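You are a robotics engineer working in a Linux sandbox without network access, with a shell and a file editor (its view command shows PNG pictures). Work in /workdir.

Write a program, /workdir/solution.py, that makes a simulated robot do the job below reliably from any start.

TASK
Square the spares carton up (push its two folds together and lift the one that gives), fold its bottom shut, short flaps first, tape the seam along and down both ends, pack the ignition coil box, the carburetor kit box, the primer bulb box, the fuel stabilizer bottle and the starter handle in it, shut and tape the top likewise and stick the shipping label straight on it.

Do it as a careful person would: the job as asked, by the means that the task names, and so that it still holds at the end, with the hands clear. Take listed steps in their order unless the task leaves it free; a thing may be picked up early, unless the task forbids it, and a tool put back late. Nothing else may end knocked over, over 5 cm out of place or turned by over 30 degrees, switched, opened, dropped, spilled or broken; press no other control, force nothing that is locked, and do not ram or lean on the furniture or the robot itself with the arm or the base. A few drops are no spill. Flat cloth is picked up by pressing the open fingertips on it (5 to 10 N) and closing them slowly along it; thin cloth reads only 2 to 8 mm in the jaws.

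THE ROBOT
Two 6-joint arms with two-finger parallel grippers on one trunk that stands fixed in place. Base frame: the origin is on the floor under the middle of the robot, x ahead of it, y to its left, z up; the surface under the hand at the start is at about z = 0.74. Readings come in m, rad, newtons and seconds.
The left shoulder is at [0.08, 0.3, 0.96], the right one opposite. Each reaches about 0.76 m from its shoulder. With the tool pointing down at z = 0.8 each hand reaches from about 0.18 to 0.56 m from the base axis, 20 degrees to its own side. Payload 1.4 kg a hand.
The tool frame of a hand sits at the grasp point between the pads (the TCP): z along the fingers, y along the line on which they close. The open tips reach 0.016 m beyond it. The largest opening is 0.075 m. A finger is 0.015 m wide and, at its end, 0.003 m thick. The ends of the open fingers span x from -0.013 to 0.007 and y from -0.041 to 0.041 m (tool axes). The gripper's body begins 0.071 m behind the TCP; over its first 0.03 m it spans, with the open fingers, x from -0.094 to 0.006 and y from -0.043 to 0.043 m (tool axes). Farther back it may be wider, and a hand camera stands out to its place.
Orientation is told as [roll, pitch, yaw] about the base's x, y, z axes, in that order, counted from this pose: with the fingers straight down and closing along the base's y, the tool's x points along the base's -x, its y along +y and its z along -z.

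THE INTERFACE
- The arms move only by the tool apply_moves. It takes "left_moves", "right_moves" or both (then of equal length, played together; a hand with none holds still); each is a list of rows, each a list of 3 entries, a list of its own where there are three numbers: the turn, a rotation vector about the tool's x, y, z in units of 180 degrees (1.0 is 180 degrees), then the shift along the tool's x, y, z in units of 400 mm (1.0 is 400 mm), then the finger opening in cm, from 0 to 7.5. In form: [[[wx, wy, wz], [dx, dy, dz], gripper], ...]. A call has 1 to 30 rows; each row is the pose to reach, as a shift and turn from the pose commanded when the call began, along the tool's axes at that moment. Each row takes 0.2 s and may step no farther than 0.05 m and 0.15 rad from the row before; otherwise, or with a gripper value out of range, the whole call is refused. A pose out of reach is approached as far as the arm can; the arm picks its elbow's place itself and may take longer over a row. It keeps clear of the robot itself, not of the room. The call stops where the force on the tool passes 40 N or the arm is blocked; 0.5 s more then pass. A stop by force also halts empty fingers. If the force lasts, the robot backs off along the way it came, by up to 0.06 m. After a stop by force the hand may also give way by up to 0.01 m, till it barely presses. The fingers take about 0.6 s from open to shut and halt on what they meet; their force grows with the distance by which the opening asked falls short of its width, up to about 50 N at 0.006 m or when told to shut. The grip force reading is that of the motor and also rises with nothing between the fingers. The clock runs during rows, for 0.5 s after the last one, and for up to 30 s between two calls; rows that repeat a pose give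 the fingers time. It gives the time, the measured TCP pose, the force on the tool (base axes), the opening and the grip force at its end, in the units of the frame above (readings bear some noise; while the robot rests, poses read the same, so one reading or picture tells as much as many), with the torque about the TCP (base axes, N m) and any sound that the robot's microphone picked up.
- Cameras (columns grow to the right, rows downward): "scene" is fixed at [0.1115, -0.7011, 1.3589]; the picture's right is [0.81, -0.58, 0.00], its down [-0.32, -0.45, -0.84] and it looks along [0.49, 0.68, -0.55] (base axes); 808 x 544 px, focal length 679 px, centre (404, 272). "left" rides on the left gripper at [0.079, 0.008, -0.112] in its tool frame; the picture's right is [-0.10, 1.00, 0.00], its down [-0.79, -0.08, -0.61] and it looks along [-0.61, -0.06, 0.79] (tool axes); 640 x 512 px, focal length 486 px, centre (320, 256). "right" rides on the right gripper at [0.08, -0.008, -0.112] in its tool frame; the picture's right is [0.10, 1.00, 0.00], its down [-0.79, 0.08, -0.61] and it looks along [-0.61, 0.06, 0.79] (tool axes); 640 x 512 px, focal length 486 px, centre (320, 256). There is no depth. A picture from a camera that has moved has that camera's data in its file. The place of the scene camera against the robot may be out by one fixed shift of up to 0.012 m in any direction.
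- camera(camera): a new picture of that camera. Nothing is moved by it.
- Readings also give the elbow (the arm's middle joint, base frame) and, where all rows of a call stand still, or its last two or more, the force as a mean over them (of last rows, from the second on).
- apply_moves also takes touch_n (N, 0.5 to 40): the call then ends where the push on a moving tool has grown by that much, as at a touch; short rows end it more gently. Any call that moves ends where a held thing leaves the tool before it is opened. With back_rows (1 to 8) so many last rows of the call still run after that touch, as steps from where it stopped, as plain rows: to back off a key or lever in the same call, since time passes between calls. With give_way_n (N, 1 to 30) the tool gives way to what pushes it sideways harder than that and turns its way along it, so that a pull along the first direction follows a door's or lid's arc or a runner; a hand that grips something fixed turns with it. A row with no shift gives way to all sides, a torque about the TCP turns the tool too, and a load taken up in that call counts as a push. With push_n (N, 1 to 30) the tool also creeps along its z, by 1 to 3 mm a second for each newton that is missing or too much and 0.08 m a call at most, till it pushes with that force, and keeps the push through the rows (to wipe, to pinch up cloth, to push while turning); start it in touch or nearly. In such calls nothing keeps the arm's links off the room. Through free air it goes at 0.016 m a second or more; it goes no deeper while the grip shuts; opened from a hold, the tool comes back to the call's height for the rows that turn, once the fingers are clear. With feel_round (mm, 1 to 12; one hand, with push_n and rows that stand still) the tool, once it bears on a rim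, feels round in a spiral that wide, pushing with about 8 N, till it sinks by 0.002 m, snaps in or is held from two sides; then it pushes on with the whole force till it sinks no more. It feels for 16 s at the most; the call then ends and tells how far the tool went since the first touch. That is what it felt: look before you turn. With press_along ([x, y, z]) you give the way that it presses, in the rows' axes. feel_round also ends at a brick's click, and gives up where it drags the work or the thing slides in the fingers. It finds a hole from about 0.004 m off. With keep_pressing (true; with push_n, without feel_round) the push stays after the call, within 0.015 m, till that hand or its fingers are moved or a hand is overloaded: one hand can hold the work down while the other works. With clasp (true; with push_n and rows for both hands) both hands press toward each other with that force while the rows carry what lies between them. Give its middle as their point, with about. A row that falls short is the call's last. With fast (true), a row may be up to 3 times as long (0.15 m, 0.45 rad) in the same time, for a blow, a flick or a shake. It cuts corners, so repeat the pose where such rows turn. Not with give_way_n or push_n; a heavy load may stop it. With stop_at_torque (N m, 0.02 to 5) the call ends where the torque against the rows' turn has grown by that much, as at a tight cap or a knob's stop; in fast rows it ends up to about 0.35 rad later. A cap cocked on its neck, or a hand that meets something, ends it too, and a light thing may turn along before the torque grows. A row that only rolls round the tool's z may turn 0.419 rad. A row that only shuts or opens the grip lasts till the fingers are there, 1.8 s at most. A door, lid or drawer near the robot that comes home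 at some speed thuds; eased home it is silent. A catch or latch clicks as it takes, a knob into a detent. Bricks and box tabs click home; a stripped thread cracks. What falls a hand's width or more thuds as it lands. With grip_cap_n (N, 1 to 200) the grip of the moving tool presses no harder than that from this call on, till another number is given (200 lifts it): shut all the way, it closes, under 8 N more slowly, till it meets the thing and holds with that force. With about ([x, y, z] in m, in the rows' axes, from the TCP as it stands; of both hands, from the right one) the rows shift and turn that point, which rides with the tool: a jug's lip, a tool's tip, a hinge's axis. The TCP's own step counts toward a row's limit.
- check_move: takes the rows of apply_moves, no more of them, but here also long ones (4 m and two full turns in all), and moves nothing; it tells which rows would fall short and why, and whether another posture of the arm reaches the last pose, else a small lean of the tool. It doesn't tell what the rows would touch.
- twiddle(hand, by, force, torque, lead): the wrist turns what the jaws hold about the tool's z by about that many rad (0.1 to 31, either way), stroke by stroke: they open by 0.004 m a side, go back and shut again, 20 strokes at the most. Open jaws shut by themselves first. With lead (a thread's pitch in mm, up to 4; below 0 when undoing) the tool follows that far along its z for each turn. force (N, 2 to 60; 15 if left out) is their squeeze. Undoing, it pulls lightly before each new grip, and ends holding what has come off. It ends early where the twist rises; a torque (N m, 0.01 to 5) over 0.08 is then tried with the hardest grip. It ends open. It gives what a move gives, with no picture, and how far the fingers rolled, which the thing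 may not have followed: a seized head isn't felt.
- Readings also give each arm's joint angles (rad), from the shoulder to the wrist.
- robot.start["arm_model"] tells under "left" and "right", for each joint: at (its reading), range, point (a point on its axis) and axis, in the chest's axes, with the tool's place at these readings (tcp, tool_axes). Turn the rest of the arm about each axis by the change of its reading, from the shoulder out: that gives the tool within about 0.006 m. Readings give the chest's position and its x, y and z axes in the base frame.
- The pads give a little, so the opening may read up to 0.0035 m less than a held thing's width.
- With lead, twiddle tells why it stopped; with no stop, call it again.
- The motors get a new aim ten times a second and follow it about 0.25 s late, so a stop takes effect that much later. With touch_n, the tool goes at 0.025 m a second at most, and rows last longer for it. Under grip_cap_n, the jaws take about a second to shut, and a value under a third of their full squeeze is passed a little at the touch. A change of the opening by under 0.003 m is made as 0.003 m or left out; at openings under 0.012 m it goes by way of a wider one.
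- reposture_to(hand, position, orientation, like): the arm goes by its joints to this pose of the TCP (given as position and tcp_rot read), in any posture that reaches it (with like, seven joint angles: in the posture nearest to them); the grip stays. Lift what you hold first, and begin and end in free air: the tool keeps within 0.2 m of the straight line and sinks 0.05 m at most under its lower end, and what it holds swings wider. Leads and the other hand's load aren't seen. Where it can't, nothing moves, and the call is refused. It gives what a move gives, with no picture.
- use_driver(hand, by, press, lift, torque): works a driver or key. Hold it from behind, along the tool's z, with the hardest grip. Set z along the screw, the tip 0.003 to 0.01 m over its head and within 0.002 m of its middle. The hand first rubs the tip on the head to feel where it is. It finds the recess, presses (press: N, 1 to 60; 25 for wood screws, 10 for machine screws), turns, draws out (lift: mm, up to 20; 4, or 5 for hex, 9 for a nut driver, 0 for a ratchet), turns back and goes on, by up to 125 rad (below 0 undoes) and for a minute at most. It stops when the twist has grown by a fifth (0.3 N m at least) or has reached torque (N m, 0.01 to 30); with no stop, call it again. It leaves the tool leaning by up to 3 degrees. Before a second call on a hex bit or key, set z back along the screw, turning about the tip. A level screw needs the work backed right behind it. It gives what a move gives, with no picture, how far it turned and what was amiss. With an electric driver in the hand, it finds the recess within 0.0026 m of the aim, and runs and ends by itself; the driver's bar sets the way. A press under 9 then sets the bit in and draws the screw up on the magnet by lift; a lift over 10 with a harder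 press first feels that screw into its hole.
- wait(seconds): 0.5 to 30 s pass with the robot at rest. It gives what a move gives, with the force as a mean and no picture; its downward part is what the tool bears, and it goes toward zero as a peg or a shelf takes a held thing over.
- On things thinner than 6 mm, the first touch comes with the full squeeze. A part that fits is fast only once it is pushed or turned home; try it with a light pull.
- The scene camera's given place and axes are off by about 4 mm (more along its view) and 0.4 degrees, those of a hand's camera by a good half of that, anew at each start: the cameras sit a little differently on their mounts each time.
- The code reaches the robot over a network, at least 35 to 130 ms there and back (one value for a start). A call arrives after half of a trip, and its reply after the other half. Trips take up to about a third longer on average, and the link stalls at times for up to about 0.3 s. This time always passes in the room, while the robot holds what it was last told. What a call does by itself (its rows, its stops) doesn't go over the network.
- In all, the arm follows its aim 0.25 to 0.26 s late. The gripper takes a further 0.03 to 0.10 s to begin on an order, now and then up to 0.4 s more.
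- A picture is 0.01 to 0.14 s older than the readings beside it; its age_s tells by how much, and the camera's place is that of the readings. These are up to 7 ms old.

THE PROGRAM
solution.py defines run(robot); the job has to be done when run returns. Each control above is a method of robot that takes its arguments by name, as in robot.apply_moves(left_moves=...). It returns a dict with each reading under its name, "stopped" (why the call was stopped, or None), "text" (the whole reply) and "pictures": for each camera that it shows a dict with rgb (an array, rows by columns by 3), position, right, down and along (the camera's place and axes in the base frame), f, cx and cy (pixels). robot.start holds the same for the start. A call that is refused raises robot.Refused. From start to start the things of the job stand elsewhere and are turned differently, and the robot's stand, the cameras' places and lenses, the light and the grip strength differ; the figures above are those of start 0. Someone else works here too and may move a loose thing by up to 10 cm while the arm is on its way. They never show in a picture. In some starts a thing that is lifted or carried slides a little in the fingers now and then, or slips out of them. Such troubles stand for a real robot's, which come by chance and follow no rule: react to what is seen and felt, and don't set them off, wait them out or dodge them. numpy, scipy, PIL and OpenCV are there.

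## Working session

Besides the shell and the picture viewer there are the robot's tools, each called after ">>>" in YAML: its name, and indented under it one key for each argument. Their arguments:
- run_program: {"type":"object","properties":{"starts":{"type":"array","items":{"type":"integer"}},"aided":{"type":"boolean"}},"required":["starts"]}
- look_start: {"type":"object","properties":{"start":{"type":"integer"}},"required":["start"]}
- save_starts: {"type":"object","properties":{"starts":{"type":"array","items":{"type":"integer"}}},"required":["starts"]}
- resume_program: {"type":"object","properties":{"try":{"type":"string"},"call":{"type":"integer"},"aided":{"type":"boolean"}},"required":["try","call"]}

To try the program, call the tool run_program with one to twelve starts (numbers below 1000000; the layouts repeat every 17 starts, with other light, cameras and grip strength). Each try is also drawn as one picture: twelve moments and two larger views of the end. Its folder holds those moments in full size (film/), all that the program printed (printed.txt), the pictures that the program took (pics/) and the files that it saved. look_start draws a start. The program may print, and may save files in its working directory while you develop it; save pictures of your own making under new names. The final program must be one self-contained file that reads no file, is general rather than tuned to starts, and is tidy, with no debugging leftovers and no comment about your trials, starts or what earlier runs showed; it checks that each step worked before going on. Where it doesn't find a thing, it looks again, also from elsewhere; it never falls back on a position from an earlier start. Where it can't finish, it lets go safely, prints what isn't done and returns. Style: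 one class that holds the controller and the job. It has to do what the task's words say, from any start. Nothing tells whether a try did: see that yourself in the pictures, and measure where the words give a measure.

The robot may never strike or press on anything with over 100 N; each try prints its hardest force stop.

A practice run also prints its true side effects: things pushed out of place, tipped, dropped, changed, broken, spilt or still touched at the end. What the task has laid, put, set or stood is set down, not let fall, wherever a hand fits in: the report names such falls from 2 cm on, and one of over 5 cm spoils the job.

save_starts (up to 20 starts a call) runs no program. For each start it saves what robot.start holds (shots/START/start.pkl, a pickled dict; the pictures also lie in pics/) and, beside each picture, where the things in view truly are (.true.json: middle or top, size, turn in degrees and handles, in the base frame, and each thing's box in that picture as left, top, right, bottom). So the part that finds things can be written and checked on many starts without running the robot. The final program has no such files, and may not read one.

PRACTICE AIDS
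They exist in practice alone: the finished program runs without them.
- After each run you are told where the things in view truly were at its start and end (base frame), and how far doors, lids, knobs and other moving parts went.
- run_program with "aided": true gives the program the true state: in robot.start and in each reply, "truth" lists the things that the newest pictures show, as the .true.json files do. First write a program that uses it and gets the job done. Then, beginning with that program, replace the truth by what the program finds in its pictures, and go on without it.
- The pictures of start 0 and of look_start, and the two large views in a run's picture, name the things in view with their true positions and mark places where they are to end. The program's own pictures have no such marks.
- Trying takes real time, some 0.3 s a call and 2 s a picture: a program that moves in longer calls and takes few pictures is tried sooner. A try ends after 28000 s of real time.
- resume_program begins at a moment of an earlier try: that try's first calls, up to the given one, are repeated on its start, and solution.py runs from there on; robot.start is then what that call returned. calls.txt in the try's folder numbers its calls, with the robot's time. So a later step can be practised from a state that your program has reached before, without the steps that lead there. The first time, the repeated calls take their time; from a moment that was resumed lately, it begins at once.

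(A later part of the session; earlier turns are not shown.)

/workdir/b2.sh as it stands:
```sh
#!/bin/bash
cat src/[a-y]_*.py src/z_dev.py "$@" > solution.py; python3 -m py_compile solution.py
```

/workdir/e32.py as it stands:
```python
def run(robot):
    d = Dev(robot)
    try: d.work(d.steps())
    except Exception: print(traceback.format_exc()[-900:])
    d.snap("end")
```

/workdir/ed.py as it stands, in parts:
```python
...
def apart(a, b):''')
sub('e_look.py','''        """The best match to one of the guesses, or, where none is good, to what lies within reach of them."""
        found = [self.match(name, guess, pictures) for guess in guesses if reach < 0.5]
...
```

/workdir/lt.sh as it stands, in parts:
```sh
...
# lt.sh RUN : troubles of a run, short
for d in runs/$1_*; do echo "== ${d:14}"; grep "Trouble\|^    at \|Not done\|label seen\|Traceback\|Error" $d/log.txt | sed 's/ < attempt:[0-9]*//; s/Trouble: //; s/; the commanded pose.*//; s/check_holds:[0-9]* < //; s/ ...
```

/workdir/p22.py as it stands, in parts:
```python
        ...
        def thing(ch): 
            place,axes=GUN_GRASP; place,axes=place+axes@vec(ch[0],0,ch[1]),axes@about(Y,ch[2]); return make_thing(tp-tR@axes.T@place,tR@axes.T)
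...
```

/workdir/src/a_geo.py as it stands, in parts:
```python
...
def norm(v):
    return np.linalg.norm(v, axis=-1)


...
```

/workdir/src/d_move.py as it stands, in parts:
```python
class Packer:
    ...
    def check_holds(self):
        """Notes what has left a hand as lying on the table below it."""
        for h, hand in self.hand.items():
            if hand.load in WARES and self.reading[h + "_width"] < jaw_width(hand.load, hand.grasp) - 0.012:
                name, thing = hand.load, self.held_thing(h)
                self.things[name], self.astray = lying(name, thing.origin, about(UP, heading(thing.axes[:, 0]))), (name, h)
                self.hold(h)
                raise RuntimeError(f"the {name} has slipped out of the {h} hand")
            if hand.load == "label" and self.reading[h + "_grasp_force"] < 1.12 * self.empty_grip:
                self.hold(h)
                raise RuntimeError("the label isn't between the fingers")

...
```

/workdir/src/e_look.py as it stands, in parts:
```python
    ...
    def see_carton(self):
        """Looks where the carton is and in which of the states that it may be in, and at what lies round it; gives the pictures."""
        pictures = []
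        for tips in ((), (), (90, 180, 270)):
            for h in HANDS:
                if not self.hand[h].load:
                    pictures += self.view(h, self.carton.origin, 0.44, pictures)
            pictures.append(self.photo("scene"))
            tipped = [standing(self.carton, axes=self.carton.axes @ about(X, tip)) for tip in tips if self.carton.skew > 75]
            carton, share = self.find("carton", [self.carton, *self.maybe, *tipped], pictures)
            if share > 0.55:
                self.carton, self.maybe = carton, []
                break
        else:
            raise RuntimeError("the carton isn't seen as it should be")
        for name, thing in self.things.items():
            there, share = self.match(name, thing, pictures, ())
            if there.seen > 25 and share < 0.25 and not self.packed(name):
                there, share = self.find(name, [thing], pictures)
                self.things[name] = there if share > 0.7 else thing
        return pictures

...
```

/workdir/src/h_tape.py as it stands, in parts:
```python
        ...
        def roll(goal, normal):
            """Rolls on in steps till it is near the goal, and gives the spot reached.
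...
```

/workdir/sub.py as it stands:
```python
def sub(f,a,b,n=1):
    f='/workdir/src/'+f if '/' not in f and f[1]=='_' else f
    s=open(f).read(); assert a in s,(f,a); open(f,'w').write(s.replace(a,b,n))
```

```bash
cd /workdir && python3 - <<'E'
from sub import sub
sub('e_look.py', "self.things[name] = there if share > 0.7 else thing", "self.things[name] = there if share > 0.7 and norm(there.origin - thing.origin) < 0.13 else thing")
E
for r in 073 074 075 084 089; do for d in runs/${r}_*; do grep -A1 "Trouble: the .* slipped\|Trouble: the label isn't betw" $d/log.txt | grep -v "^--" | tr '\n' ' ' | sed 's/Trouble: the /\n/g' | sed 's/has slipped out of the//; s/:[0-9][0-9]*//g; s/check_holds < play < //; s/     at / @/' | grep . | sed "s|^|${d:5:3}_${d:14} |" | cut -c1-120; echo -n; done; done; cat src/f_arrange.py | sed -n '1,130p'
```

```text
073_1 carburetor kit box  left hand @play < move < nudge #416 
073_1 starter handle  left hand @play < move < nudge #592 
073_10 starter handle  left hand @play < travel < put #92 
073_6 fuel stabilizer bottle  left hand @play < travel < put #529 
073_8 starter handle  left hand @play < travel < put #698 
074_10 fuel stabilizer bottle  left hand @play < move < nudge #157 
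074_14 tape gun  right hand @play < travel < put #351 
074_14 tape gun  right hand @play < travel < roll_tape #379 
074_14 label isn't between the fingers @play < move < nudge #927 
074_14 label isn't between the fingers @play < move < nudge #1011 
074_16 tape gun  right hand @play < move < nudge #639 
074_6 fuel stabilizer bottle  left hand @play < move < back_off #459 
074_6 fuel stabilizer bottle  left hand @play < travel < put #487 
075_17 starter handle  left hand @play < move < nudge #89 
084_32 ignition coil box  right hand @play < move < let_go #738 
084_32 tape gun  right hand @play < travel < put #965 
089_49 starter handle  right hand @play < travel < put #812 
089_50 tape gun  right hand @play < move < nudge #268 
089_50 fuel stabilizer bottle  left hand @play < travel < put #483 
089_50 starter handle  left hand @play < travel < put #641 
089_51 ignition coil box  left hand @play < travel < put #556 

    # ------------------------------------------------------------ handling things

    def take(self, h, name, grasp):
        """Grips a thing from above and lifts it."""
        ware, expected = WARES[name], jaw_width(name, grasp)
        self.approach(h, name, (grasp[0] + 0.065 * self.things[name].axes[2], grasp[1]), min(7.5, 100 * expected + 2.5))
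        p, R = gripping(self.things[name], grasp)
        self.move({h: [(p + 0.024 * UP, R)]}, speed=0.08)
        self.settle(h, within=0.002)
        self.move({h: [(p,)]}, speed=0.04, hold=1)
        self.settle(h, within=0.002)
        self.nudge(h, grip=0, hold=5, strict=False, grip_cap_n=ware.squeeze)
        print("   grip", name[:7], self.reading[h + "_width"], self.reading[h + "_grasp_force"])  #D
        thing, width = self.things[name], self.reading[h + "_width"]
        if not -0.006 < width - expected < 0.004:
            self.move({h: [(p, R), (p, R, min(7.5, 100 * width + 2.5))]}, speed=0.04, hold=3, strict=False)
            self.astray, self.doubts[name] = (name, h), self.doubts[name] + 1
            if name in SPARES and min(abs(width - ware.size[1:])) < 0.003:
                self.things[name] = lying(name, thing.origin, about(UP, heading(thing.axes[:, 0])) @ about(X, 90 * (thing.axes[2, 2] > 0.5)))
            raise RuntimeError(f"the {name} wasn't gripped as it should be")
        self.homes.setdefault(name, self.things.pop(name))
        self.doubts[name] = 0
        self.hold(h, name, grasp)
        self.nudge(h, 0.01 * UP, speed=0.03)
        self.nudge(h, 0.05 * UP, speed=0.08)
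        self.see_held(h)

    def put(self, h, goal, rise=0.06):
        """Sets what a hand holds down from above."""
        hand, name = self.hand[h], self.hand[h].load
        self.travel(h, *gripping(altered(goal, origin=goal.origin + rise * UP), hand.grasp))
        self.see_held(h)
        if rise > 0.06:
            self.check_carton()
        p, R = gripping(goal, hand.grasp)
        for height, speed in ((rise, 0.08), (0.02, 0.08)):
            self.move({h: [(p + height * UP, R)]}, speed=speed)
            self.settle(h, within=0.002)
        self.move({h: [(p + 0.004 * UP,)]}, speed=0.04)
        hand.weight = 0.0
        self.move({h: [(p, R, None, -0.5 * UP)]}, speed=0.03, hold=1)
        self.rep(h)  #D
        along = level(heading(R[:, 0]))
        self.nudge(h, along * ((p + R @ hand.contact - self.point(h)) @ along), speed=0.03, hold=1)
        self.rep(h)  #D
        opening, out = 100 * jaw_width(name, hand.grasp) + 0.9, 0.03 * unit(UP - R[:, 1] * R[2, 1] * (abs(R[2, 1]) > 0.5))
        self.hold(h)
        del self.homes[name]
        self.things[name] = lying(name, goal.origin, about(UP, heading(goal.axes[:, 0])), lowest(moved(SHAPES[name], goal.origin, goal.axes)))
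        self.nudge(h, grip=opening, push=ZERO, hold=3)
        self.move({h: [(p + out,)]}, speed=0.05)
        self.move({h: [(p + out + (rise - 0.03) * UP,)]})

    def plan_move(self, name, goal, rise=0.06, leans=(0,)):
        """Which hand takes a spare to the goal, with which grasp, and how it lands there; None if neither can."""
        spare, thing, plans = SPARES[name], self.things[name], []
        way, end, tilt, ahead, lean, pitch = np.array(list(product(
            (0, 180), (0, 180), (-40, -30, -20, -15, -10, -5, 0, 10, 20, 30, 40), np.unique(np.linspace(*spare.stretch, 5)),
            leans, (0, 7, -7) if len(leans) > 1 else (0,)))).T
        G = about(UP, way) @ about(Y, -tilt) @ about(X, 180)
        g = np.outer(ahead, X) + max(0.005, spare.size[2] - 0.019) * UP - G @ TIP
        A = goal.axes @ about(X, lean) @ about(Y, pitch) @ about(UP, end)
        o = goal.origin + np.outer(np.abs(A[:, 2, :2]) @ spare.size[:2] / 2, UP)
        boxes, table = self.obstacles(name)[1:], FURNITURE[:1]
        flaps = [(centre, axes, half + 0.015) for centre, axes, half in panels(self.carton)[8:] if rise > 0.06]
        take, put = (thing.origin + g @ thing.axes.T, thing.axes @ G), (o + np.einsum("nij,nj->ni", A, g), A @ G)
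        costs = 8 * abs(ahead - np.mean(spare.stretch)) + abs(lean) / 100 + abs(tilt) / 300 + abs(pitch) / 50
        for h in HANDS:
            slack = 0.01 * level(heading(thing.origin - COLUMN * vec(1, SIDE[h], 1)))
            stages = [(put[0] + height * UP, put[1], boxes, table) for height in (0, rise / 3, rise)]
            stages += [(take[0] + shift, take[1], boxes + flaps, table) for shift in (ZERO, 0.065 * UP + slack)]
            k, worth = self.best(h, stages, costs, 100 * spare.width + 0.5)
            if k is not None:
                plans.append(SimpleNamespace(hand=h, grasp=(g[k], G[k]), goal=make_thing(o[k], A[k]), rise=rise, worth=worth))
                print("   move plan", name[:7], h, way[k], end[k], tilt[k], ahead[k], lean[k], pitch[k], round(worth, 2))  #D
        return max(plans, key=lambda plan: plan.worth, default=None)

    def transfer(self, name, plan):
        self.park(OTHER[plan.hand])
        self.take(plan.hand, name, plan.grasp)
        self.put(plan.hand, plan.goal, plan.rise)

    # ------------------------------------------------------------ making room

    def on_table(self, points):
        """How far inside the table's edge points lie."""
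        centre, axes, half = self.table
        return (half - np.abs((points - centre) @ axes))[..., :2].min(-1)

    def fixtures(self):
        """The things on the table that mustn't be pushed."""
        return self.obstacles("carton", *SPARES)[len(FURNITURE):]

    def choose_places(self):
        """Where the carton is to stand: across the robot for most work, and slanted for the long flaps and the tape."""
        def worth(place, usual):
            room = min(box_distance(place.origin, self.fixtures()).min() - 0.175, self.on_table(place.origin) - 0.09, 0)
            return 3 * room - norm(place.origin[:2] - usual)

        def taping_worth(place):
            p, R = zip(*gun_poses(GUN_GRASP, place), *gun_poses(GUN_GRASP, altered(place, origin=place.origin - FLAP * UP)))
            ease = self.ease("right", np.array(p), np.array(R), 2.2, self.obstacles("carton", "tape gun", *SPARES)).min()
            return worth(place, (0.42, -0.02)) + 0.08 * min(ease, 0.6) - abs(heading(place.axes[:, 0]) - 150) / 1000

        places = [standing(make_carton(vec(x, y, 0), about(UP, 90)))
                  for x, y in product(np.arange(0.37, 0.46, 0.01), np.arange(-0.06, 0.09, 0.02))]
        self.across = max(places, key=lambda place: worth(place, (0.39, 0)))
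        self.hold("right", "tape gun", GUN_GRASP)
        self.slanted = max((shifted(place, (0, 0, twist)) for place, twist in product(places, (48, 54, 60))), key=taping_worth)
        self.hold("right")
        print("   places", self.across.origin, self.slanted.origin, heading(self.slanted.axes[:, 0]))  #D

    def work_zone(self):
        """Where no spare should lie: round the places of the carton, and behind them."""
        return [(self.across.origin + 0.2 * X, np.eye(3), vec(0.2, 0.15, 1))] + [
            box for place in (self.across, self.slanted) for box in disc(place.origin, 0.19, 1)]

    def plan_drag(self, name, thing, half, changes, costs):
        """The best way to slide a thing of this half size by one of the changes (x, y, turn), as the changes along it."""
        grid = np.array(list(product(*[np.linspace(-size, size, int(size / 0.015) + 2) for size in half[:2]], [0])))
        grid, shares = grid @ about(UP, heading(thing.axes[:, 0])).T, np.linspace(0, 1, 13)[:, None]
        detours = np.r_[[ZERO], np.random.default_rng(0).normal(0, vec(0.05, 0.05, 15 * changes[:, 2].any()), (40, 3))]
        loose = self.obstacles(name, "tape gun", "label feeder", "leaflet")[len(FURNITURE):]
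        found, least = None, np.inf
        for k in np.argsort(costs):
            if costs[k] < least:
                paths = shares * changes[k] + (1 - np.abs(2 * shares - 1)) * detours[:, None]
                middles = (thing.origin + paths) * vec(1, 1, 0) + (TABLE + 0.008) * UP
                points = middles[:, :, None] + (grid @ about(UP, -paths[..., 2].ravel())).reshape(*paths.shape[:2], -1, 3)
```

```bash
cd /workdir && cat p16.sh; timeout 550 ./p16.sh 15 3 2>&1 | tail -12 | cut -c1-200; ./b2.sh e32.py
```

```text
#!/bin/bash
a=(); b=(); i=0; for s in "$@"; do if ((i++ % 2)); then b+=($s); else a+=($s); fi; done
(python3 p16.py ${a[@]} > tmp/o1.txt 2>&1 &  python3 p16.py ${b[@]} > tmp/o2.txt 2>&1; wait); cat tmp/o1.txt tmp/o2.txt | sed 's/#1000000//g;s/  */ /g' | cut -c1-${W:-260}
 File "/workdir/p16.py", line 22, in <module>
 P.choose_places(); P.work(P.steps()[1:])
 ~~~~~~^^^^^^^^^^^^^^^
 File "<string>", line 2334, in work
 File "<string>", line 2313, in attempt
 File "<string>", line 2263, in label
 File "<string>", line 2226, in lay_label
 File "<string>", line 2209, in see_pinch
 File "<string>", line 2209, in <genexpr>
 File "<string>", line 607, in fit
 File "<string>", line 572, in outline
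AttributeError: 'int' object has no attribute 'eye'
```

```bash
cd /workdir && cat p16.py; cat tmp/o1.txt | cut -c1-200 | tail -22 | head -8
```

```text
# offline: whole job on the kinematic stand-in from the surveyed state, with ideal seeing
from plot import *
import p5,fake
for s in map(int,sys.argv[1:]):
    P=layout(s); P.table=pickle.load(open(f'tmp/table{s}.pkl','rb')); log=[]; p5.print=lambda *a:log.append(' '.join(map(str,a))); t=time.time()
    F=fake.Fake(vars(p5),s); P.robot=F; P.reading=F.start; P._fake=True; P.failures=0; P.maybe=[]; P.tints={}
    for h in HANDS: P.arm[h].error=np.zeros(15); P.resync(h)
    p5.FLEX=0*FLEX; p5.STIFFNESS=1e3*STIFFNESS; p5.FRICTION=1e-3*FRICTION
    def approach(h,name,grasp,grip): P.travel(h,*gripping(P.things[name],grasp),grip); F.r[h+'_width']=WARES[name].width if name in WARES else .0003
    def see_carton():
        for h in HANDS:
            if not P.hand[h].load: P.view(h,P.carton.origin,.44)
        return []
    P.approach=approach; P.see_carton=see_carton
    p5.tape_depth=lambda *a:1.; P.see_label=lambda:"label feeder"; P.check_label=P.check_carton=P.settle=P.rep=P.see=P.see_held=P.trace=P.snap=P.photo=P.save=lambda *a,**k:0
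    P.felt=lambda h:P.hand[h].push
    sq=P.square
    def square(*a):
        c=P.carton; sq(*a); P.carton=opened(c,87.)
    P.square=square
    import itertools; snd=itertools.cycle(["rip snap"]); P.sounds=lambda:next(snd); F.r['right_grasp_force']=0
    P.choose_places(); P.work(P.steps()[1:])
    open(f'tmp/fake{s}.txt','w').write('\n'.join(log))
    print(s,'t',P.reading['t'],'cpu %.0f'%(time.time()-t),*[l for l in log if l.startswith(('Trouble','Not','    at'))][:5])
Traceback (most recent call last):
  File "/workdir/p16.py", line 22, in <module>
    P.choose_places(); P.work(P.steps()[1:])
                       ~~~~~~^^^^^^^^^^^^^^^
  File "<string>", line 2334, in work
  File "<string>", line 2313, in attempt
  File "<string>", line 2263, in label
  File "<string>", line 2226, in lay_label
```

```bash
cd /workdir && sed -i 's/P.check_label=P.check_carton=/P.see_pinch=P.check_label=P.check_carton=/' p16.py && ./b2.sh e32.py && cp -r src tmp/src_094
```

```text
(no output)
```

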